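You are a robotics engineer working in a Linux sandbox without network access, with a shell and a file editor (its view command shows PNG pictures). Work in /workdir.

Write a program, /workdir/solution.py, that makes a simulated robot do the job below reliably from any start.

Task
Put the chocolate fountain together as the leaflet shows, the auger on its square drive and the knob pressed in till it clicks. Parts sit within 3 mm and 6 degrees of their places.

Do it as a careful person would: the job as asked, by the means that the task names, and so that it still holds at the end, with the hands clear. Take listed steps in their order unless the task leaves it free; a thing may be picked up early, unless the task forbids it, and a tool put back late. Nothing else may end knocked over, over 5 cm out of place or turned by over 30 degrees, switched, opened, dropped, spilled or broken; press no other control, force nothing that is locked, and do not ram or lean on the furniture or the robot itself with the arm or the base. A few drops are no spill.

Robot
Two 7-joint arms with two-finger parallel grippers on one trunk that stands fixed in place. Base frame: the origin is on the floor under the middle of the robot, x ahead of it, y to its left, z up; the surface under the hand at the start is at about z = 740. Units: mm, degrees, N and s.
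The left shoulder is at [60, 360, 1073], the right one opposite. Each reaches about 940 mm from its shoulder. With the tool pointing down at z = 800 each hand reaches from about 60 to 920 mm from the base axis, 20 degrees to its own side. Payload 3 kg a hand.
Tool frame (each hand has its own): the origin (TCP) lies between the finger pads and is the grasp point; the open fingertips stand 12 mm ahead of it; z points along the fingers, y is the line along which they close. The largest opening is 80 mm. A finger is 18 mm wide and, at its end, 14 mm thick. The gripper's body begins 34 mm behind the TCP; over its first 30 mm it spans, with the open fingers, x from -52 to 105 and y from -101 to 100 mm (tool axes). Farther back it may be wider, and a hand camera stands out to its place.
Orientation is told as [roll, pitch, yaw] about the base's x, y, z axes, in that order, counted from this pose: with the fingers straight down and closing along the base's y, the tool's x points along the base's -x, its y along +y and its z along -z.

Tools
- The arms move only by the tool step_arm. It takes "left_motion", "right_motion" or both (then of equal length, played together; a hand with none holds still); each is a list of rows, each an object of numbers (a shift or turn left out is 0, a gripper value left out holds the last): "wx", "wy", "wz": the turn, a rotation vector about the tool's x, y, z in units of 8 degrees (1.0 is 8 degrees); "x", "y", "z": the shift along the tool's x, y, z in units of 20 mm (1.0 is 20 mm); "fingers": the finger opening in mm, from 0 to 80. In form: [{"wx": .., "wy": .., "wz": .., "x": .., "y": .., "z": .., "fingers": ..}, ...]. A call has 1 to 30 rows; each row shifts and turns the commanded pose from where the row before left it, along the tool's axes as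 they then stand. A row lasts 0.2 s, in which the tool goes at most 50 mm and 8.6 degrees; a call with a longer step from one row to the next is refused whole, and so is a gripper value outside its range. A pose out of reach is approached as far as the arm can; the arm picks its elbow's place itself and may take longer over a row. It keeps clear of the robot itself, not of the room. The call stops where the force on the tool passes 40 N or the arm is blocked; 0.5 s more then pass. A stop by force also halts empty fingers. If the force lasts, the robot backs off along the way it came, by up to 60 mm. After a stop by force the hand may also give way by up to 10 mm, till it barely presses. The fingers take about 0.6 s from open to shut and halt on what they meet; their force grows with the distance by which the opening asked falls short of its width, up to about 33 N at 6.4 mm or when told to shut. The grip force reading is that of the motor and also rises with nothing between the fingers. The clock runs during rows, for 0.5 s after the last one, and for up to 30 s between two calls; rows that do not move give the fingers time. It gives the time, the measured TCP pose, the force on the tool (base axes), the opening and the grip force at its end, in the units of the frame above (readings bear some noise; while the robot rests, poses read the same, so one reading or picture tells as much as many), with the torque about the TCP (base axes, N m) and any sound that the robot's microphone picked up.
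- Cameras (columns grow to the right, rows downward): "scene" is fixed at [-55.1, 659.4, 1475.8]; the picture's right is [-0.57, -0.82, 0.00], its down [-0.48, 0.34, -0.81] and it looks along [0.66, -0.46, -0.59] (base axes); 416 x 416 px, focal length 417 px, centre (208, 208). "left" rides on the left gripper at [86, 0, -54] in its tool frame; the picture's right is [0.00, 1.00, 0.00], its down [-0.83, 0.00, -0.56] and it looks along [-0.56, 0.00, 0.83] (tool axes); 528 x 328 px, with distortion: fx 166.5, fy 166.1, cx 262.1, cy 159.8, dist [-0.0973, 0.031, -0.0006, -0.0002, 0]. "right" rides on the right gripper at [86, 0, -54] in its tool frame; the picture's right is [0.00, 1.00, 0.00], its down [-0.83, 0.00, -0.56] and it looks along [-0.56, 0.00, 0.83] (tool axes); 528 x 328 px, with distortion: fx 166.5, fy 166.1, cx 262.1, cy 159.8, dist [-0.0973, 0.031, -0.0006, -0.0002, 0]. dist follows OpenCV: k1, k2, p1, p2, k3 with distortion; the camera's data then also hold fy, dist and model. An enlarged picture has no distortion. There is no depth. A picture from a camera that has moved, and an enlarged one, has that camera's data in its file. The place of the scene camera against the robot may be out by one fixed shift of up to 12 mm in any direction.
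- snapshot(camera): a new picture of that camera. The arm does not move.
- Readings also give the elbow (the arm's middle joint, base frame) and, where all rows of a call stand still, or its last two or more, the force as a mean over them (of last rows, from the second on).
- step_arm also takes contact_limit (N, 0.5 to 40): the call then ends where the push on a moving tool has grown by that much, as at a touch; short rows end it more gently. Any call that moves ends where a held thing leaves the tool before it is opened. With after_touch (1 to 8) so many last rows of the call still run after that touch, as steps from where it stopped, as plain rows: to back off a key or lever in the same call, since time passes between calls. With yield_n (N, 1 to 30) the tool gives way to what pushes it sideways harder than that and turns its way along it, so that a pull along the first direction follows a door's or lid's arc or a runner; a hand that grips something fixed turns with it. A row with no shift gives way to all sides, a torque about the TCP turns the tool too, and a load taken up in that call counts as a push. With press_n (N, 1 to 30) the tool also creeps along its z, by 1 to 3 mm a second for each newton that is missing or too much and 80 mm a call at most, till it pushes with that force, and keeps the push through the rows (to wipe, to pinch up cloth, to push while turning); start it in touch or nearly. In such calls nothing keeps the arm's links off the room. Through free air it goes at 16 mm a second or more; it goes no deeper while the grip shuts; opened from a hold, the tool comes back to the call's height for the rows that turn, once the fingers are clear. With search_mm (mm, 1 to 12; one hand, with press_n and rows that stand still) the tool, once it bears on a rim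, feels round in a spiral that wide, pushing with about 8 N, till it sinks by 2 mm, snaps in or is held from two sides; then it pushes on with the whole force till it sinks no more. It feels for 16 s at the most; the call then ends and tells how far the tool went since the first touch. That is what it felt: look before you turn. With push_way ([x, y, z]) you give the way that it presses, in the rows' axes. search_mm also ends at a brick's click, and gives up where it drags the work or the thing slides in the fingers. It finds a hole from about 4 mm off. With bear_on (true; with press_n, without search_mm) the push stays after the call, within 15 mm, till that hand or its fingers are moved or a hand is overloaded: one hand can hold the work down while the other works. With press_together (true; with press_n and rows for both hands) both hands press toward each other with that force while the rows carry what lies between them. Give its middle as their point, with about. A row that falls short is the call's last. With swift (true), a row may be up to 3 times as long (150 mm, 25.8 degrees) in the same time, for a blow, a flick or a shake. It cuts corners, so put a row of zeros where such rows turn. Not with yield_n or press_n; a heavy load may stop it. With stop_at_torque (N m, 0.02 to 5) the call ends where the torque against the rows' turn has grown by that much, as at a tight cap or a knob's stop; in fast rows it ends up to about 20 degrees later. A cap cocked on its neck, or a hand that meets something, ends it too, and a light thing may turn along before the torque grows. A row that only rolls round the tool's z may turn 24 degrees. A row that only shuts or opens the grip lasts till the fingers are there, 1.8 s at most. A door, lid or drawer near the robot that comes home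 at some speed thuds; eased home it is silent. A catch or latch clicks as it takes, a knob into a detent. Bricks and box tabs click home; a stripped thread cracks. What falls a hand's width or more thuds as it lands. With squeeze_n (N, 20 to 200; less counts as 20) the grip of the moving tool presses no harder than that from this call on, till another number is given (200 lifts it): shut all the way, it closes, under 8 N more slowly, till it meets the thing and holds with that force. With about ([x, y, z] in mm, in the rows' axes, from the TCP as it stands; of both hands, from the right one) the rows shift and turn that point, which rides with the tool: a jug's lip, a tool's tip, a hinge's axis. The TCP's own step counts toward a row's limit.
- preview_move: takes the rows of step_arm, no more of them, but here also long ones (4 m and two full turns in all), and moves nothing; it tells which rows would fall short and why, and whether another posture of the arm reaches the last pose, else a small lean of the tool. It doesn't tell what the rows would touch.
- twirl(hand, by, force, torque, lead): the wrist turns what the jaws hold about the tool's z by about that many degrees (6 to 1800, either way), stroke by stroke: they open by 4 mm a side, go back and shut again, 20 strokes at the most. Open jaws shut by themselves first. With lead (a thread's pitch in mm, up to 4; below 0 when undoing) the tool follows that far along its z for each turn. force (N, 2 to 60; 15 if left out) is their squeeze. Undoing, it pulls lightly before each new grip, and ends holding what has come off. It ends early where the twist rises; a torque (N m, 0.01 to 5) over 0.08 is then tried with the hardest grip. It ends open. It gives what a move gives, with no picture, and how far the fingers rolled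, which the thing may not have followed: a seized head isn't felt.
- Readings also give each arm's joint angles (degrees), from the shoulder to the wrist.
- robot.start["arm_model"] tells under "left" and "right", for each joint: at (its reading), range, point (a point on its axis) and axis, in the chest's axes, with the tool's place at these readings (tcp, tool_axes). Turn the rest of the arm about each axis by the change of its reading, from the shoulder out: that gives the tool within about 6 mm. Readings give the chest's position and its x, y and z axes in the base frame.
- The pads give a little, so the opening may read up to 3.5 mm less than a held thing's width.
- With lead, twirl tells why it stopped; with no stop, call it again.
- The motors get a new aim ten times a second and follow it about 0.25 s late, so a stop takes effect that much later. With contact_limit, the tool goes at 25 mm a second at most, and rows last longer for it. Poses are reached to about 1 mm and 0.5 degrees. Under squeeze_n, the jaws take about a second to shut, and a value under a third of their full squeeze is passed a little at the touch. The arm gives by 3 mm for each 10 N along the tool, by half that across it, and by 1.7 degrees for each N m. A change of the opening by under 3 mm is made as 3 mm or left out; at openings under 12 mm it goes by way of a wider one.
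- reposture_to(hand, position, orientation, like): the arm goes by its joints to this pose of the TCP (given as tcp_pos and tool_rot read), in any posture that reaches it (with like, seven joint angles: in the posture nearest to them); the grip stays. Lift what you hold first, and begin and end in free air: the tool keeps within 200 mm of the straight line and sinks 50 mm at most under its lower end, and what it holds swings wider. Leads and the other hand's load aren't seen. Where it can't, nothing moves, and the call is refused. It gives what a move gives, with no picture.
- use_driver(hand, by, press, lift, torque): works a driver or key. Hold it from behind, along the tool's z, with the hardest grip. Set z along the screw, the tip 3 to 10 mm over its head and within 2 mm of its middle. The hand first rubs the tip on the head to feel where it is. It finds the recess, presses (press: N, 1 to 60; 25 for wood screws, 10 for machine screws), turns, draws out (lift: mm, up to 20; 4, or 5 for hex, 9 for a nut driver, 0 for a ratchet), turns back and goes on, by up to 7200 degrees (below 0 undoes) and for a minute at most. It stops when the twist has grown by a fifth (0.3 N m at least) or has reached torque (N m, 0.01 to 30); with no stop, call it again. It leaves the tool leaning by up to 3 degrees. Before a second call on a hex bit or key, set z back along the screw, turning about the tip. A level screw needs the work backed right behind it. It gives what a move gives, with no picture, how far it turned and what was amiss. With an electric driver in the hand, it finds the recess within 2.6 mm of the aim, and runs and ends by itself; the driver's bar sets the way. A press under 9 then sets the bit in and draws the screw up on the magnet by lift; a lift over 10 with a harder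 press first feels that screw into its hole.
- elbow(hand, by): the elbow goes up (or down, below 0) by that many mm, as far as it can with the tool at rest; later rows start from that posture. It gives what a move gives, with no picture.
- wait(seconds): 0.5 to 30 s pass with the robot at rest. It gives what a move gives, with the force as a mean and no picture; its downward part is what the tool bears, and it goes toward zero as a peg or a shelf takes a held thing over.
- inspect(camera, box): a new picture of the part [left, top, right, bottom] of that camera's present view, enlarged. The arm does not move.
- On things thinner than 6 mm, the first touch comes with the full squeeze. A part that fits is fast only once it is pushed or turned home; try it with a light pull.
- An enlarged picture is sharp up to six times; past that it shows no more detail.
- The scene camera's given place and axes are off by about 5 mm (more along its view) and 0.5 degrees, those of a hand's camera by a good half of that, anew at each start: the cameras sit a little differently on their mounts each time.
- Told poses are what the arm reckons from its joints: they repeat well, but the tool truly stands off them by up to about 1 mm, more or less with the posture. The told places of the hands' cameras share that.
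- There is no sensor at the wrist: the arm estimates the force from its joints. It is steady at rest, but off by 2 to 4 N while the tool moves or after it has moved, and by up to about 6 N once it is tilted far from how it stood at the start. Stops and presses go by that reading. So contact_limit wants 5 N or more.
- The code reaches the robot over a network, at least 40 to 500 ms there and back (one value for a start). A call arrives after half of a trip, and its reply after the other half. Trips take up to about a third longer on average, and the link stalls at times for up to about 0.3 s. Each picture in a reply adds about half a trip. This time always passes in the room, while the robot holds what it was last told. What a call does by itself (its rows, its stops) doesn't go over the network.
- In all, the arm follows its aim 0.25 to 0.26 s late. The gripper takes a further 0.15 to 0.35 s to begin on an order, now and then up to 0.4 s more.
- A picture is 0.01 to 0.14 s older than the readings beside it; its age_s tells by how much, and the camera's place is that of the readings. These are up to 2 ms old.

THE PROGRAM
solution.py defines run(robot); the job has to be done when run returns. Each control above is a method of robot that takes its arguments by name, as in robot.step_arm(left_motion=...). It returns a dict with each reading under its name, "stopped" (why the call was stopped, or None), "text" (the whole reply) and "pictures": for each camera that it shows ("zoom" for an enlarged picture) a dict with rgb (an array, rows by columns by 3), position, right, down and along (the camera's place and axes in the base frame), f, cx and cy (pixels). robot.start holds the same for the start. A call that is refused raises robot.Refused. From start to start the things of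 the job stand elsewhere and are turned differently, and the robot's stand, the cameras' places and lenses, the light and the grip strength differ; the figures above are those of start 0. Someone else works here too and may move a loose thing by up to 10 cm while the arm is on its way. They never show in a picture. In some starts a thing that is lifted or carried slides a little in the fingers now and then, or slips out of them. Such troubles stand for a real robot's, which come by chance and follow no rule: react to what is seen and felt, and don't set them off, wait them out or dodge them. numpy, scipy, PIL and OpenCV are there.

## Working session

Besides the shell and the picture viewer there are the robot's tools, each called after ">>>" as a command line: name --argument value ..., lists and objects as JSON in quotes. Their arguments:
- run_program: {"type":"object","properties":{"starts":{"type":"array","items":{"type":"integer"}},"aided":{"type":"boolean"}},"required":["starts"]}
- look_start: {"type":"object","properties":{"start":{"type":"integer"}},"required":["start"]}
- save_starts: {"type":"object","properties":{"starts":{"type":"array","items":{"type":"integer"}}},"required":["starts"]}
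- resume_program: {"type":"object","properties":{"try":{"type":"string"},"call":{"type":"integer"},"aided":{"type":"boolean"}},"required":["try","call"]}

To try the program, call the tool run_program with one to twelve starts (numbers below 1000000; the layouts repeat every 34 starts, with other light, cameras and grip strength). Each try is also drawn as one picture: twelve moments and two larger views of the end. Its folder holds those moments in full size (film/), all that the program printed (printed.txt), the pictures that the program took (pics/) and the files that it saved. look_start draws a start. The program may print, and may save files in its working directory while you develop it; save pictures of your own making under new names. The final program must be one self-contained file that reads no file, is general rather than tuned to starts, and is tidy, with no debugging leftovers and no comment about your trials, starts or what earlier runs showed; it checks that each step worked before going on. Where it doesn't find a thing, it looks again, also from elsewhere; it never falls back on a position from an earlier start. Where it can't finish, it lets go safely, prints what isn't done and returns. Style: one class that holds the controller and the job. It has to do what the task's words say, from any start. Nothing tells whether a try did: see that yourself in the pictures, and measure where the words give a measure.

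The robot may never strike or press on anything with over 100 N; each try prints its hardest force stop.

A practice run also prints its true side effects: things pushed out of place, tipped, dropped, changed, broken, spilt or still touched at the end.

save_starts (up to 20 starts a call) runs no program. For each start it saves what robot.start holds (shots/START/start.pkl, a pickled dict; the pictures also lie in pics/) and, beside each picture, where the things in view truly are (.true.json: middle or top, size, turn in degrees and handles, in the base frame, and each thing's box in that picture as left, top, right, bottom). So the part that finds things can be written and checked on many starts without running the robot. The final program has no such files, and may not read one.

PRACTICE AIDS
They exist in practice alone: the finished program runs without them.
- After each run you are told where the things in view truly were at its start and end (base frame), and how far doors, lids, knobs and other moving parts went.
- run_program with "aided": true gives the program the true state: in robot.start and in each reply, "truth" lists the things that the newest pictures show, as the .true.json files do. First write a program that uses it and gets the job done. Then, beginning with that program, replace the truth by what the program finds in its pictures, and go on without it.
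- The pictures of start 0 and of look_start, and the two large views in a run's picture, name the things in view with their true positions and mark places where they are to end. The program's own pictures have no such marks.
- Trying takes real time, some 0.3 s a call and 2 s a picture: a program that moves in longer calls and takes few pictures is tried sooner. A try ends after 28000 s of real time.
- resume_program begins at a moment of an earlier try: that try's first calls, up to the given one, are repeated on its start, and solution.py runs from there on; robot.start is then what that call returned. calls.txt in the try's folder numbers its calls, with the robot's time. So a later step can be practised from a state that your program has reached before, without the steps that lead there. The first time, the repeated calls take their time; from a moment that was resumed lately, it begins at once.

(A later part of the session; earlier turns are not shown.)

```bash
cd /workdir && ls && wc -l src/*.py && cat build.sh final.sh && cat src/a_head.py src/b_geom.py
```

```text
build.sh
cal0.npy
cal0.py
dbg.py
e1.py
e2.py
e3.py
e4.py
ed.py
elb.py
elb2.py
final.sh
fk.py
gen.py
lay.py
layouts.txt
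lays.pkl
lg.sh
lib0.py
m1.py
m2.py
m3.py
m4.py
m5.py
m_all.py
m_drag.py
m_emu.py
m_emu2.py
m_emu3.py
m_rest.py
meas.py
mk.sh
mklay.py
mkres.py
mock.py
mont.py
off.py
outc.py
ov.py
pic.py
pics
qs.py
runs
shots
show.py
slips.py
sm.sh
solution.py
src
start0
t_110.py
t_24.py
t_32.py
t_32b.py
t_all.py
t_aug.py
t_cr.py
t_cr2.py
t_cr3.py
t_cr4.py
t_cr5.py
t_cr6.py
t_cr7.py
t_d2.py
t_dark.py
t_exp.py
t_fall.py
t_fit.py
t_ho.py
t_hung.py
t_id.py
t_inv.py
t_k.py
t_k2.py
t_knob.py
t_knob2.py
t_knob3.py
t_leaf.py
t_perch.py
t_plan.py
t_push.py
t_refit.py
t_reg.py
t_route.py
t_shift.py
t_static.py
t_sunk.py
t_sweep.py
t_top.py
t_tub.py
t_v.py
t_var.py
t_why.py
vis0.py
xs.py
  309 src/a_head.py
  115 src/b_geom.py
  267 src/c_vis.py
  178 src/d_mot.py
  256 src/e_look.py
  191 src/f_plan.py
  260 src/g_job.py
  104 src/h_top.py
 1680 total
#!/bin/bash
# usage: build.sh [mainfile]  (dev build with logging)
cd /workdir; cat src/*.py dbg.py ${1:-m_all.py} > solution.py; python3 -c "import ast;ast.parse(open('solution.py').read())"
#!/bin/bash
# final.sh : the self-contained program
cd /workdir; (cat src/*.py; printf '\n\ndef run(robot):\n    Fountain(robot).build()\n') > solution.py; python3 -c "import ast;ast.parse(open('solution.py').read())"
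"""Put the chocolate fountain together with two arms and their hand cameras.

Each part is found by matching its known outline to the pictures, taken by a grip that clears its
neighbours, measured again in the fingers, lowered onto the fountain by feel and checked by eye.
Units are mm, degrees and N. A pose is [x, y, z, roll, pitch, yaw]; a frame is a 4 x 4 matrix.
"""
import contextlib
import itertools

import cv2
import numpy as np
from scipy.optimize import least_squares
from scipy.sparse.csgraph import dijkstra
from scipy.spatial.transform import Rotation

TABLE = 740.0
SIDE = {"left": 1, "right": -1}
OTHER = {"left": "right", "right": "left"}
DOWN = np.diag([-1.0, 1.0, -1.0, 1.0])
UP = np.array([0.0, 0.0, 1.0])
GRIP = np.array([[-1, 0, 0, 0], [0, 1, 0, 0], [0, 0, -1, 6], [0, 0, 0, 1.0]])  # the tool, from its pads' middle
PARK = {hand: np.array([340.0, 470 * side, 1080, 0, 0, 0]) for hand, side in SIDE.items()}
MEETING = (560.0, 0.0, 1130.0)  # where one hand passes a part to the other
OPEN = 80.0
RELEASE = 10.0  # how much wider than a part the fingers open to let it go
LOOK = 65.0  # height over a grip from which the thing is measured
HOVER = 22.0  # height over the fountain at which a part is lined up
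STAND = 22.0  # height of the auger's foot on its stand
STRAY = 100.0  # how far a thing may be from where it was last seen
SURE = 0.58  # the share of its edges that a thing has to show to count as found
PITCHES = (0, -12, -24, -33, -39, -50, 15, 30, 42, 55)
LEVELS = (0, 20, 50, 80)  # heights at which a fallen part may rest on other things
RIGHTING = (45, 55)  # pitches from which the wrist can stand a lying part up
PARK_JOINTS = [0, -47, 0, 158, 0, 70, 0]

# One finger, from its pad's face, and the gripper's body, camera and wrist, as balls (x, y, z, radius).
FINGER = np.array([(x, y, z, 4) for x in (-5, 0, 5) for y in (4, 10) for z in (8, 2, -4)]
                  + [(x, y, z, 7) for x in (-4, 4) for y, z in ((14, -13), (19, -25))], float)
BODY = np.array([(x, y, -44, 10) for x in (-10, 0, 10) for y in np.linspace(-92, 92, 17)]
                + [(0, y, z, 23) for y in np.linspace(-82, 82, 7) for z in (-64, -86)]
                + [(-38, 0, -64, 19), (-38, 0, -85, 19), (93, 0, -63, 19), (68, 0, -75, 10), (45, 0, -85, 10),
                   (0, 0, -137, 48), (-45, 45, -130, 26), (-45, -45, -130, 26), (0, 0, -195, 56), (0, 0, -245, 52)])

# The forearm as balls, the elbow first: share of the way from the wrist, offset along its hinge, radius.
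FOREARM = np.array([(share, 0, 68) for share in np.linspace(1, 0, 9)]
                   + [(0, 45, 60), (0, 85, 58), (0.2, 75, 52), (0.35, 60, 52), (0.5, 30, 65)])

# How the colour changes across an edge, going outward, as weights on red, green and blue.
ANY = (0, 0, 0)
DARK_IN = (0.33, 0.33, 0.33)
BRIGHT_IN = (-0.33, -0.33, -0.33)
RED_IN = (-1, 1, 0)
RED_OUT = (1, -1, 0)
WOOD_IN = (-0.7, 0, 0.7)


def tier_shape(bore, rim):
    collar = bore + 3.5
    return dict(
        profile=[(bore, 17.5), (bore + 18, 0), (rim, 0), (rim - 1, 3), (0.6 * rim + 0.4 * collar, 13),
                 (collar, 19), (collar, 32), (bore, 32)],
        rings=[(bore, 32, DARK_IN), (collar, 32, ANY), (collar, 19, ANY), (rim, 0.5, ANY)],
        under=[(rim - 2.7, 0, ANY), (bore + 0.3, 17.5, DARK_IN)], walls=[(collar, 19, 32, ANY)],
        marks=[(bore, 32, DARK_IN), (bore, 32, DARK_IN), (rim - 4, 5, BRIGHT_IN)])


def stand_shape(half, height):
    return dict(profile=[(0, 0), (half, 0), (half, height), (0, height)], square=True,
                squares=[(half, height, ANY), (half, 0, ANY)], silhouette=WOOD_IN,
                marks=[(1.12 * half, height - 4, WOOD_IN)], blur=5, turns=range(0, 90, 3))


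# Things in their own frames. profile: (radius, height) corners of the solid. rings, squares: level
# edges (radius, height, colour). under: rings that are clear only from low down. walls: cylinders
# (radius, bottom, top, colour) whose sides show. flight: a helix (radius, top, lead). marks: rings
# that still show in a wide picture. turns: the yaws that look different. enough: the share of its
# edges that a fit has to meet.
SHAPES = {
    "base": dict(
        profile=[(0, 0), (78, 0), (78, 35), (70, 50), (50.2, 50), (50.2, 58), (48, 58), (46, 54),
                 (46, 50), (4, 50), (4, 74), (2, 77), (0, 77)],
        rings=[(48.0, 58, DARK_IN), (50.2, 58, RED_OUT)],
        marks=[(76, 40, RED_IN), (52, 54, RED_OUT), (45, 54, RED_IN)]),
    "drive": dict(
        profile=[(0, 50), (4, 50), (4, 74), (2.5, 77), (0, 77)], square=True,
        squares=[(2.5, 77, ANY), (4, 74, ANY)], turns=range(0, 90, 4)),
    "basin": dict(
        profile=[(7.4, 0), (46, 0), (48, 9), (88.2, 28), (88.2, 34), (85.2, 34), (84, 30),
                 (42, 11.5), (42, 4), (29.6, 4), (29.6, 26), (27.8, 26), (26, 22), (26, 4), (7.4, 4)],
        rings=[(88.2, 34, ANY), (85.2, 34, ANY), (29.6, 26, ANY), (7.4, 4, ANY), (42, 11.5, ANY)],
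        marks=[(88, 34, BRIGHT_IN), (88, 34, ANY), (42, 11.5, ANY)]),
    "auger stand": dict(stand_shape(40, 22), hull=[(0, 0), (40, 0), (40, 22), (5, 22), (5, 42), (0, 42)]),
    "knob stand": stand_shape(30, 20),
    "auger": dict(
        profile=[(0, 0), (10, 0), (10, 30), (4.5, 30), (4.5, 146.5), (2, 150), (0, 150)],
        hull=[(0, 0), (10, 0), (10, 136), (4.5, 136), (4.5, 150), (0, 150)],
        rings=[(10, 0, ANY), (4.5, 147, ANY), (2, 150.5, ANY)],
        walls=[(10, 0, 30, ANY), (4.5, 138, 147, ANY)], flight=(10.25, 135.6, 15),
        turns=range(0, 360, 90), enough=0.4),
    "column": dict(
        profile=[(11, 0), (25.5, 0), (25.5, 57), (22.5, 57), (22.5, 94), (19.5, 94), (19.5, 131),
                 (16.5, 131), (16.5, 167), (15.5, 168), (11, 168)],
        rings=[(11.1, 168, DARK_IN), (16.5, 167, ANY), (19.5, 130, ANY), (22.5, 93, ANY),
               (25.5, 56.8, ANY), (25.5, 0, ANY)],
        walls=[(16.5, 131, 167, ANY), (19.5, 94, 130, ANY), (22.5, 57, 93, ANY), (25.5, 0, 57, ANY)],
        marks=[(11, 168, DARK_IN), (17, 168, BRIGHT_IN)], blur=1),
    "large tier": tier_shape(23, 68),
    "middle tier": tier_shape(20, 56),
    "small tier": tier_shape(17, 44),
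    "crown": dict(
        profile=[(17.2, 2.5), (18.8, 0), (20.4, 0), (20.4, 11), (28.1, 18.5), (28.1, 27), (25, 27), (25, 19),
                 (18.2, 12.8), (6.6, 12.8), (5.8, 9.8), (17.2, 9.8)],
        rings=[(28.1, 27, ANY), (25, 27, ANY), (6.6, 12.8, ANY), (18.2, 12.8, ANY), (20.4, 0.3, ANY)],
        under=[(28.1, 18.5, ANY), (20.4, 11.5, ANY), (5.8, 9.8, ANY)], walls=[(20.4, 0, 11, ANY)],
        marks=[(28, 27, BRIGHT_IN), (28, 27, BRIGHT_IN), (7, 12.8, DARK_IN)]),
    "knob": dict(
        profile=[(0, 0), (4.7, 0), (5.7, 1.2), (5.7, 9), (11, 9), (11, 35), (6, 39), (0, 39)],
        rings=[(4.7, 0, ANY), (5.7, 1.2, ANY), (11, 9, ANY), (11, 35, ANY), (6, 39, ANY)],
        walls=[(5.7, 1.2, 9, ANY), (11, 9, 35, ANY)], silhouette=ANY, enough=0.45),
    "tub": dict(profile=[(0, 0), (50, 0), (53, 98), (57, 98), (57, 110), (0, 110)],
                rings=[(57, 110, ANY), (57, 98, ANY)], silhouette=RED_IN, marks=[(56, 106, RED_IN)]),
}

# Parts on their sides. tilt: how far they lean. marks: their outline, or their sides, so long.
# hold: where along it the fingers take it. shifts: the places, skews and rolls of other grips.
ACROSS = [*range(-6, 7, 2), *range(174, 187, 2)]
LYING = {
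    "knob": dict(tilt=90, marks=[(13, 11, DARK_IN)], blur=2.5, turns=range(0, 360, 6), hold=33,
                 shifts=((16, 23, 30), range(-180, 180, 15), (0, -8, 8))),
    "auger": dict(tilt=90, marks=[(9, 10, BRIGHT_IN)], blur=2.5, length=130, turns=ACROSS, hold=122,
                  shifts=((10, 40, 70, 100, 128), (0, 180), (0, -8, 8))),
    "column": dict(tilt=94.6, marks=[(22, 23, ANY)], blur=3, length=150, turns=ACROSS, hold=149,
                   shifts=((15, 45, 75, 112, 149), (0, 180), (0, -8, 8))),
    "crown": dict(tilt=67, marks=[(25, 24, BRIGHT_IN)], blur=3, turns=range(0, 360, 10), hold=23,
                  shifts=((23,), (0, 180), (0, -8, 8))),
}

# Parts upside down. A tier is taken from inside, by spreading the fingers in its bore to that width.
# pitches: those to try first, and the next.
UPSET = {
    "crown": dict(tip=16, width=41, pitches=(RIGHTING, PITCHES)),
    "large tier": dict(tip=3, width=18, pitches=[[0]]),
    "middle tier": dict(tip=3, width=11.5, pitches=[[0]]),
    "small tier": dict(tip=3, width=5, pitches=[[0]]),
}

# The leaflet's steps. onto: what the part is aimed at. seat: its foot's height over the table when
# home. entry: that height where it first meets the fountain. tip: how low the fingertips take it.
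STEPS = {
    "basin": dict(onto="base", seat=50, entry=77, tip=17.3, width=59, spares=[8], pitches=(0, -10, 10)),
    "auger": dict(onto="drive", seat=54, entry=77, tip=112, width=20, pitches=PITCHES[:-2],
                  spares=[18, 9], twists=(0, 12, -12, 25, -25)),
    "column": dict(onto="basin", seat=54, entry=204, tip=140, width=33, pitches=PITCHES[:-2],
                   spares=[18, 9]),
    "large tier": dict(onto="column", seat=94, entry=222, tip=21, width=53, slides=70),
    "middle tier": dict(onto="column", seat=131.3, entry=222, tip=21, width=47, slides=35),
    "small tier": dict(onto="column", seat=168, entry=222, tip=21, width=41, slides=5),
    "crown": dict(onto="column", seat=212.7, entry=222, tip=14, width=56),
    "knob": dict(onto="crown", seat=217, entry=240, width=22, slides=2, spares=[18, 9], swings=(0, 5, -5, 10, -10)),
}
ORDER = list(STEPS)
TIERS = ("large tier", "middle tier", "small tier")
SOUGHT = ("base", "basin", "auger stand", "knob stand", "crown", "large tier", "middle tier",
          "small tier", "column", "tub", "knob")
LEAFLET_HALF, LEAFLET_TOP, LEAFLET_LEAN, WALL_BEHIND = 210.0, 265.0, np.radians(30), 200.0
CELL, PAD = 0.25, 110.0


def frame_at(point, yaw=0.0, pitch=0.0, roll=0.0):
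    frame = np.eye(4)
    frame[:3, :3] = Rotation.from_euler("xyz", [roll, pitch, yaw], degrees=True).as_matrix()
    frame[:3, 3] = point
    return frame


def tool_frames(poses):
    poses = np.atleast_2d(poses)
    frames = np.tile(np.eye(4), (len(poses), 1, 1))
    frames[:, :3, :3] = Rotation.from_euler("xyz", poses[:, 3:], degrees=True).as_matrix()
    frames[:, :3, 3] = poses[:, :3]
    return frames @ DOWN


def tool_frame(pose):
    return tool_frames(pose)[0]


def carry(frame, points):
    """Points given in a frame (or in each of a stack of frames), in the frame's parent."""
    origin = frame[:3, 3] if frame.ndim == 2 else frame[:, None, :3, 3]
    return np.asarray(points, float) @ np.swapaxes(frame[..., :3, :3], -1, -2) + origin


def local(frame, points):
    return (points - frame[:3, 3]) @ frame[:3, :3]


def shifted(frame, shift):
    return frame_at(shift) @ frame


def moved(pose, shift):
    return pose + np.r_[shift, 0, 0, 0]


def unit(vectors):
    return vectors / (np.linalg.norm(vectors, axis=-1, keepdims=True) + 1e-9)


def wrap(angle, period=360.0):
    return (angle + period / 2) % period - period / 2


def heading(vector):
    return np.degrees(np.arctan2(vector[..., 1], vector[..., 0]))


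def lean(frame):
    return np.degrees(np.arccos(np.clip(frame[2, 2], -1, 1)))


def radius_of(name):
    return max(radius for radius, _ in SHAPES[name]["profile"])


def height_of(name):
    return max(z for _, z in SHAPES[name]["profile"])


def middle_of(name, frame):
    return carry(frame, UP * height_of(name) / 2)


def lies(frame):
    return 45 < lean(frame) <= 135


def upset(frame):
    return lean(frame) > 135


def from_inside(name, frame):
    return name in TIERS and upset(frame)


def yaw_of(frame):
    """How a thing is turned; if it lies, the way its foot points."""
    return heading(-frame[:3, 2] if lies(frame) else frame[:3, 0])


def tilts_of(name):
    """The leans at which a thing can rest on the table."""
    return [0] * (name != "knob") + ([LYING[name]["tilt"]] if name in LYING else []) + [180] * (name in UPSET)


def resting(name, point, yaw, tilt=0):
    """A thing's frame on the table, with its middle over the point."""
    frame = frame_at([point[0], point[1], 0], yaw, -tilt) @ frame_at(-height_of(name) / 2 * UP)
    lowest = carry(frame, [(-radius, 0, z) for radius, z in SHAPES[name]["profile"]])[:, 2].min()
    return shifted(frame, (TABLE - lowest) * UP)


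def spun(frame, turn):
    """The frame turned about its own z."""
    return frame @ frame_at([0, 0, 0], turn)


def swung(grip, swing):
    """A held thing's frame in the tool's, turned about the line between the pads."""
    return frame_at([0, 0, 6], 0, swing) @ frame_at([0, 0, -6]) @ grip


def tipped(name, frame, yaw, pitch=0.0, roll=0.0):
    """The frame turned about the thing's middle, by angles about the base's axes."""
    middle = middle_of(name, frame)
    return frame_at(middle, yaw, pitch, roll) @ frame_at(-middle) @ frame


def settled(name, frame):
    """The frame laid flat on the table."""
    tilt = min(tilts_of(name), key=lambda rest: abs(rest - lean(frame)))
    flat = resting(name, middle_of(name, frame), heading(-frame[:3, 2]), tilt)
    return spun(flat, heading((np.linalg.inv(flat) @ frame)[:3, 0]))


class Fountain:
    def __init__(self, robot):
        self.robot = robot
        self.reading = robot.start
        self.yaw = {hand: robot.start[hand + "_tool_rot"][2] for hand in SIDE}
        self.shoulder = {hand: np.add(robot.start["arm_model"][hand]["point"][1],
                                      robot.start["chest position"]) for hand in SIDE}
        self.lens = {hand: robot.start["pictures"][hand] for hand in SIDE}
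        self.mount = {hand: np.linalg.inv(self.tool(hand)) @ self.camera_frame(self.lens[hand])
                      for hand in SIDE}
        self.trim = {hand: np.eye(4) for hand in SIDE}
        self.fields = {}
        self.place = {}
        self.lost = set(SOUGHT)
        self.fallen = set()
        self.held = {}
        self.calibrated = set()
        self.leaflet_match = 0.5
        self.turned = {"base": 0}
        self.clicked = False
        self.proof = {}
        self.stack = ["base"]
        self.troubles = np.empty((0, 6))

    # ---- solids and free room ----

    def field(self, name, kind):
        """Signed distance from a thing's profile, on a grid of radius and height."""
        if (name, kind) not in self.fields:
            corners = np.array(SHAPES[name].get(kind, SHAPES[name]["profile"]), float) + [0, PAD]
            width, height = ((corners.max(0) + PAD) / CELL).astype(int)
            solid = np.zeros((height, width), np.uint8)
            cv2.fillPoly(solid, [np.round(corners / CELL).astype(np.int32)], 1)
            outside, inside = (cv2.distanceTransform(m, cv2.DIST_L2, 5) for m in (1 - solid, solid))
            self.fields[name, kind] = (outside - np.maximum(inside - 1, 0)) * CELL
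        return self.fields[name, kind]

    def distance(self, name, frame, points, kind="profile", spread=0.0):
        """Signed distance of the points from a thing that is taken as wider by spread."""
        x, y, z = np.moveaxis(local(frame, points), -1, 0)
        if name == "leaflet":
            front = z * np.sin(LEAFLET_LEAN) - x * np.cos(LEAFLET_LEAN)
            return np.maximum.reduce([front, np.abs(y) - LEAFLET_HALF - 10, z - LEAFLET_TOP]) - spread
        radius = np.maximum(abs(x), abs(y)) if SHAPES[name].get("square") else np.hypot(x, y)
        field = self.field(name, kind)
        rows = np.clip((z + PAD) / CELL + 0.5, 0, field.shape[0] - 1).astype(int)
        return field[rows, np.clip((radius - spread) / CELL + 0.5, 0, field.shape[1] - 1).astype(int)]

    @staticmethod
    def skin(name, frame):
        """Points spread over a thing's surface."""
        corners = np.array(SHAPES[name].get("hull", SHAPES[name]["profile"]), float)
        points = []
        for a, b in zip(corners, np.roll(corners, 1, 0)):
            for radius, z in np.linspace(a, b, int(np.linalg.norm(b - a) / 18) + 1, endpoint=False):
                turn = np.linspace(0, 2 * np.pi, int(radius / 3) + 4, endpoint=False)
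                points += [(radius * np.cos(t), radius * np.sin(t), z) for t in turn]
        return carry(frame, points)

    def posture(self, hand, poses):
        """The forearm's balls at each pose, with the elbow up, and the slack left to the joints' limits."""
        poses = np.atleast_2d(poses)
        frames, shoulder = tool_frames(poses), self.shoulder[hand]
        along = frames[:, :3, 2]
        flange = frames[:, :3, 3] - 207 * along
        forearm = unit(flange - shoulder)
        for _ in range(4):
            out = unit(forearm - along * (forearm * along).sum(1, keepdims=True))
            wrist = flange - 88 * out
            span = np.linalg.norm(wrist - shoulder, axis=1, keepdims=True)
            line = (wrist - shoulder) / span
            rise = unit(UP - line * line[:, 2:])
            part = np.clip((span ** 2 + 326.6 ** 2 - 392.8 ** 2) / (2 * span), -326.6, 326.6)
            height = np.sqrt(326.6 ** 2 - part ** 2)
            elbow = shoulder + part * line + height * rise
            dip = np.arctan2(height, span - part) + np.radians(12.1)
            forearm = np.cos(dip) * line - np.sin(dip) * rise
        twist = np.degrees(np.arctan2(-(out * frames[:, :3, 1]).sum(1), -(out * frames[:, :3, 0]).sum(1)))
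        rough = poses[:, 5] - heading(wrist - shoulder)
        twist = SIDE[hand] * (rough + wrap(twist - rough))
        bend = np.degrees(np.arccos(np.clip((forearm * along).sum(1), -1, 1)))
        limits = [0.5 * (716 - span[:, 0]), 0.5 * (span[:, 0] - 230), twist + 195, 100 - twist, bend - 12, 150 - bend]
        arms = np.stack([elbow - wrist, SIDE[hand] * np.cross(along, out)], 1)
        return wrist[:, None] + FOREARM[:, :2] @ arms, np.min(limits, axis=0)

    def arm_balls(self, hand, poses, opening):
        """The centres of the arm's balls at each pose and opening, their radii, and the joints' slack."""
        forearm, slack = self.posture(hand, poses)
        frames = tool_frames(poses)
        finger = FINGER[:, :3] + np.reshape(opening, (-1, 1, 1)) * [0, 0.5, 0]
        parts = [carry(frames, balls) for balls in (finger, finger * [1, -1, 1], BODY[:, :3])]
        return np.hstack([*parts, forearm]), np.r_[FINGER[:, 3], FINGER[:, 3], BODY[:, 3], FOREARM[:, 2]], slack

    def room(self, hand, poses, opening=OPEN, load=None, skip=(), floor=0.0, far=None):
        """The gap that arm and load (name, grip) leave at each pose; the joints' limits count as walls.

        The things in skip are left out, and fingers and load may come nearer to the table by floor.
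        The other hand is at the pose far, or else parked.
        """
        poses = np.atleast_2d(poses)
        centres, radii, slack = self.arm_balls(hand, poses, opening)
        result, within = 3 + 2 * slack, slack > -15
        if not within.any():
            return result
        centres = centres[within]
        far_centres, far_radii, _ = self.arm_balls(OTHER[hand], PARK[OTHER[hand]] if far is None else far, OPEN)
        big, far_big = radii > 15, far_radii > 15
        apart = np.linalg.norm(centres[:, big, None] - far_centres[0, far_big], axis=-1)
        gaps = [result[within], (apart - radii[big, None] - far_radii[far_big]).min((1, 2)) - 25]
        if load:
            extra = carry(tool_frames(poses[within]), self.skin(*load))
            centres, radii = np.hstack([centres, extra]), np.r_[radii, np.zeros(extra.shape[1])]
        gaps.append((centres[..., 2] - radii + floor * (radii < 8)).min(1) - TABLE)
        if "leaflet" in self.place:
            gaps.append(self.place["leaflet"][0, 3] + WALL_BEHIND - (centres[..., 0] + radii).max(1))
        gaps += [(self.distance(name, frame, centres, "hull", STRAY * self.astray(name)) - radii).min(1)
                 for name, frame in self.place.items() if name not in skip]
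        result[within] = np.min(gaps, axis=0)
        return result

    @staticmethod
    def path(corners, stride=15.0, turn=6.0):
        """Poses along straight legs through the corners, the first corner left out."""
        legs = []
        for a, b in zip(corners, corners[1:]):
            count = max(np.linalg.norm(b[:3] - a[:3]) / stride, np.abs(b[3:] - a[3:]).sum() / turn, 1)
            legs.append(np.linspace(a, b, int(np.ceil(count)) + 1)[1:])
        return np.vstack(legs)

    def azimuth(self, hand, point):
        return heading(point[..., :3] - self.shoulder[hand])

    def pose_for(self, hand, frame):
        """A tool frame (or each of a stack) as a pose, its yaw within the turn that this wrist can make."""
        angles = Rotation.from_matrix((frame @ DOWN)[..., :3, :3]).as_euler("xyz", degrees=True)
        middle = self.azimuth(hand, frame[..., :3, 3]) - 47 * SIDE[hand]
        angles[..., 2] = middle + wrap(angles[..., 2] - middle)
        return np.hstack([frame[..., :3, 3], angles])
```

```bash
cd /workdir && cat src/f_plan.py
```

```text
    # ---- planning a grip ----

    def grips(self, name, pitch, final):
        """Tool frames that take the thing at this pitch, each with the thing's width and a cost.

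        Only a final grip has to serve for putting the thing on.
        """
        frame, step = self.place[name], STEPS[name]
        if upset(frame):
            frame, step = frame @ frame_at(height_of(name) * UP, 0, 180), UPSET[name]
        depth = 6 * np.cos(np.radians(pitch)) + 9 * abs(np.sin(np.radians(pitch)))
        if not lies(frame):
            tools = [(frame @ frame_at((step["tip"] + depth) * UP, yaw - yaw_of(frame))
                      @ frame_at([short * np.sign(pitch), 0, 0], 0, pitch) @ GRIP, short)
                     for yaw in range(-180, 180, 15) for short in ([0] if final else [0, 7])]
            return [(tool, step["width"], short + 60 * abs(tool[2, 1])) for tool, short in tools]
        grips, shape, places = [], SHAPES[name], LYING[name]["shifts"][0]
        radius, height = np.array(shape.get("hull", shape["profile"])).T
        choices = [(LYING[name]["hold"], 0, 0)] if final else itertools.product(*LYING[name]["shifts"])
        for along, skew, roll in choices:
            sin, cos = np.sin(np.radians(skew)), abs(np.cos(np.radians(skew)))
            near = height > along - 17 if "length" in LYING[name] and name != "auger" else height >= 0
            sides = np.array([(along - height) * sin + side * radius * cos for side in (-1, 1)])[:, near]
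            width, centre = np.ptp(sides), carry(frame, along * UP)
            over = max(2 + depth + (width / 2 + 19) * abs(np.sin(np.radians(roll))), centre[2] - TABLE)
            level = frame_at([*centre[:2], TABLE + over], heading(frame[:3, 2]) + skew)
            tool = level @ frame_at([0, sides.min() + width / 2, 0], 0, pitch, roll) @ GRIP
            cost = 0.3 * abs(wrap(skew, 90)) + 3 * abs(sin) + 0.4 * abs(roll) + 0.3 * abs(along - np.mean(places))
            grips.append((tool, round(width), 0 if final else cost))
        return grips

    def best_pick(self, hand, name, pitches, final=True):
        """The roomiest way for this hand to take the thing at one of the pitches, or None."""
        choices = [(*grip, pitch, spare) for pitch in pitches for grip in self.grips(name, pitch, final)
                   for spare in STEPS[name].get("spares", [18])]
        tools, widths, costs, pitches, spares = map(np.array, zip(*choices))
        poses = self.pose_for(hand, tools)
        openings = np.minimum(widths + spares, OPEN) * (not from_inside(name, self.place[name]))
        gaps = self.shaft(hand, name, poses, openings)
        merits = np.minimum(gaps, 22) + 0.3 * spares - 0.25 * abs(pitches) - costs - self.strain(hand, poses)
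        k = np.argmax(merits - 1000 * (gaps <= 2))
        pick = dict(name=name, hand=hand, pose=poses[k], width=widths[k], merit=merits[k], opening=openings[k],
                    gap=gaps[k], grip=np.linalg.inv(tools[k]) @ self.place[name])
        return pick if gaps[k] > 2 else None

    def shaft(self, hand, name, poses, openings, most=np.inf):
        """The least gap to all but this part on the way down to each pose, from where the hand looks at it."""
        gaps = np.full(len(poses), most)
        for height in (0, 12, 25, 45, LOOK):
            free = gaps > 2
            if free.any():
                found = self.room(hand, moved(poses[free], height * UP), openings[free], skip=[name], floor=20)
                if height == LOOK:
                    found = np.minimum(found, self.room(hand, moved(poses[free], LOOK * UP)) + 1)
                gaps[free] = np.minimum(gaps[free], found)
        return gaps

    def strain(self, hand, poses):
        """A cost of each pose for joints near their limits, a twisted wrist and trouble met with near by."""
        poses = np.atleast_2d(poses)
        cramp, twist = np.maximum(30 - self.posture(hand, poses)[1], 0), abs(poses[:, 5] - self.azimuth(hand, poses))
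        return 0.35 * cramp + 0.03 * twist + 6 * self.misgiving(poses)

    def best_put(self, hand, name, grip, width):
        """The best pose that holds the part on its seat, with the height over its seat where it is let go."""
        step, best = STEPS[name], None
        heights = np.r_[0:12:2, 12:step["entry"] - step["seat"] + HOVER + 8:4.0]
        yaws = self.turned["base"] + np.arange(0, 360, 90) if name == "auger" else range(0, 360, 15)
        for yaw in yaws:
            pose = self.pose_for(hand, self.seat(name, yaw) @ np.linalg.inv(grip))
            gaps = self.room(hand, np.array([moved(pose, height * UP) for height in heights]), width + RELEASE)
            gaps = np.minimum.accumulate(gaps[::-1])[::-1]
            low = int(np.argmax(gaps > 1.5))
            if gaps[low] > 1.5 and heights[low] <= step.get("slides", 0):
                around = self.room(hand, moved(pose, heights[low] * UP), OPEN, skip=self.stack)[0]
                merit = min(around, 25) - self.strain(hand, moved(pose, heights[-1] * UP))[0]
                if best is None or merit > best["merit"]:
                    best = dict(pose=pose, slide=heights[low], merit=merit)
        return best

    def seat(self, name, yaw):
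        return frame_at(self.place["base"][:3, 3] + STEPS[name]["seat"] * UP, yaw)

    def plan(self, name, puts=None):
        """The best grip that serves both to take the part and to put it on, or None."""
        if upset(self.place[name]):
            return None
        plans, puts = [], {} if puts is None else puts
        pitches = RIGHTING if lies(self.place[name]) else STEPS[name].get("pitches", PITCHES)
        for hand, pitch in itertools.product(SIDE, pitches):
            pick = puts.get((hand, pitch), True) and self.best_pick(hand, name, [pitch])
            if pick and (hand, pitch) not in puts:
                puts[hand, pitch] = self.best_put(hand, name, pick["grip"], pick["width"])
            if pick and puts[hand, pitch]:
                plans.append(dict(pick, merit=pick["merit"] + puts[hand, pitch]["merit"]))
        return max(plans, key=lambda plan: plan["merit"], default=None)

    def plan_shift(self, name):
        """The best grip by which to shift the part on the table, and to turn it over if it is upset; or None."""
        picks = []
        for pitches in UPSET[name]["pitches"] if upset(self.place[name]) else [PITCHES]:
            picks = picks or list(filter(None, (self.best_pick(hand, name, pitches, final=False) for hand in SIDE)))
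        return max(picks, key=lambda pick: pick["merit"], default=None)

    def plan_drag(self, name):
        """The best stroke of the shut fingertips that brings the part toward where it can be taken, or None.

        They roll a lying part under their lowest edge, half as far as they go, and hook into a standing one.
        """
        frame, tilts, strokes = self.place[name], range(-45, 46, 15), []
        skin, rolls = self.skin(name, frame), lies(frame)
        angles = np.array(list(itertools.product(range(0, 360, 30), tilts, tilts)))
        tools = np.array([spun(frame_at([0, 0, 0], 0, *tilt), turn) @ DOWN for turn, *tilt in angles])
        x, y, z = np.moveaxis(carry(tools, list(itertools.product((-7, 7), (-11, 11), [12]))), -1, 0)
        x, y = (np.ma.array(v, mask=rolls & (z > z.min(1, keepdims=True) + 1)) for v in (x, y))
        tools[:, :3, 3] = -np.stack([x.max(1) + 3 if rolls else x.mean(1), y.mean(1), z.min(1)], 1)
        top = [*middle_of(name, frame)[:2], skin[:, 2].max() - 12 * (not rolls)]
        farthest = 2 * (x.max(1) - x.min(1)).data + 16 if rolls else np.inf

        def gap_at(shift):
            return min(self.distance(other, at, skin + shift, "hull").min()
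                       for other, at in self.place.items() if other != name)

        for hand, turn in itertools.product(SIDE, range(90, 450, 180 if rolls else 30)):
            start, gaps = frame_at(top, yaw_of(frame) + turn), np.inf
            poses, way = self.pose_for(hand, start @ tools), start[:3, 0]
            costs = 0.1 * abs(angles[:, 1:]).sum(1) + self.strain(hand, poses)
            for length in (0, 15, 40, 60, 85, 110):
                gaps = self.shaft(hand, name, moved(poses, length * way), np.zeros(len(poses)), gaps)
                gaps[length > farthest] = 0
                shift = (35 if rolls else 0.8 * length) * way
                if gaps.max() <= 2 or gap_at(shift) < min(gap_at(0), 5) - 2:
                    break
                merits = np.minimum(gaps, 15) - costs - 0.2 * abs(length - 60) - 1000 * (gaps <= 2)
                strokes += [dict(name=name, hand=hand, pose=poses[merits.argmax()], way=length * way, shift=shift,
                                 merit=merits.max())] * (length > 0)
        for stroke in sorted(strokes, key=lambda stroke: -stroke["merit"]):
            with self.foreseen(name, shifted(frame, stroke["shift"])):
                if self.ease(name) > 5:
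                    return stroke
        return None

    @contextlib.contextmanager
    def foreseen(self, name, frame):
        """Reckon for a while with the part at this frame, and with the fountain built up to its turn."""
        present = self.place, self.stack
        self.place, self.stack = {**self.place, name: frame}, ["base", *ORDER[:ORDER.index(name)]]
        self.restack(self.place["base"][:3, 3])
        try:
            yield
        finally:
            self.place, self.stack = present

    def ease(self, name):
        """The gap with which the part can be taken; 0 if it can't."""
        plan = self.plan_shift(name)
        return plan["gap"] if plan else 0

    def free_spot(self, hand):
        """A pose that sets the load down where it can then be taken for the fountain; an upset crown on its side."""
        name, grip = self.load(hand)
        rest = self.held[hand]["rest"]
        if name == "auger" and not lies(rest):
            poses = [self.pose_for(hand, self.on_stand(yaw) @ np.linalg.inv(grip)) for yaw in range(0, 360, 90)]
            return poses[int(np.argmax(self.room(hand, poses)))]
        tilted = tool_frame([0, 0, 0, 0, -30, 0]) @ grip
        if name == "crown" and upset(rest) and lean(tilted) < 110:
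            rest = shifted(tilted, (TABLE - self.skin(name, tilted)[:, 2].min()) * UP)
        centred = shifted(rest, -middle_of(name, rest) * [1, 1, 0])
        spots = np.array([(x, y, TABLE + 10) for x in range(360, 760, 40) for y in range(-440, 441, 40)], float)
        clear = np.min([self.distance(other, frame, spots, "hull", radius_of(name))
                        for other, frame in self.place.items()], axis=0)
        worth = np.minimum(clear, 120) - np.linalg.norm(spots - self.pose(hand)[:3], axis=1) / 8
        best, puts = (-np.inf, None), {}
        for number in [k for k in np.argsort(-worth) if clear[k] > 35][:60]:
            plan = None
            for yaw in range(0, 360, 30):
                frame = frame_at(spots[number] * [1, 1, 0], yaw) @ centred
                pose = self.pose_for(hand, frame @ np.linalg.inv(grip))
                if self.room(hand, [moved(pose, height * UP) for height in (9, LOOK)], floor=20).min() < 10:
                    continue
                if lies(rest) or plan is None:
                    with self.foreseen(name, frame):
                        plan = self.plan(name, puts) or dict(merit=-100)
                best = max(best, (plan["merit"] - self.strain(hand, pose)[0], pose), key=lambda choice: choice[0])
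            if best[0] > 30:
                break
        if best[1] is None:
            raise RuntimeError(f"no place to set the {name} down")
        return best[1]
```

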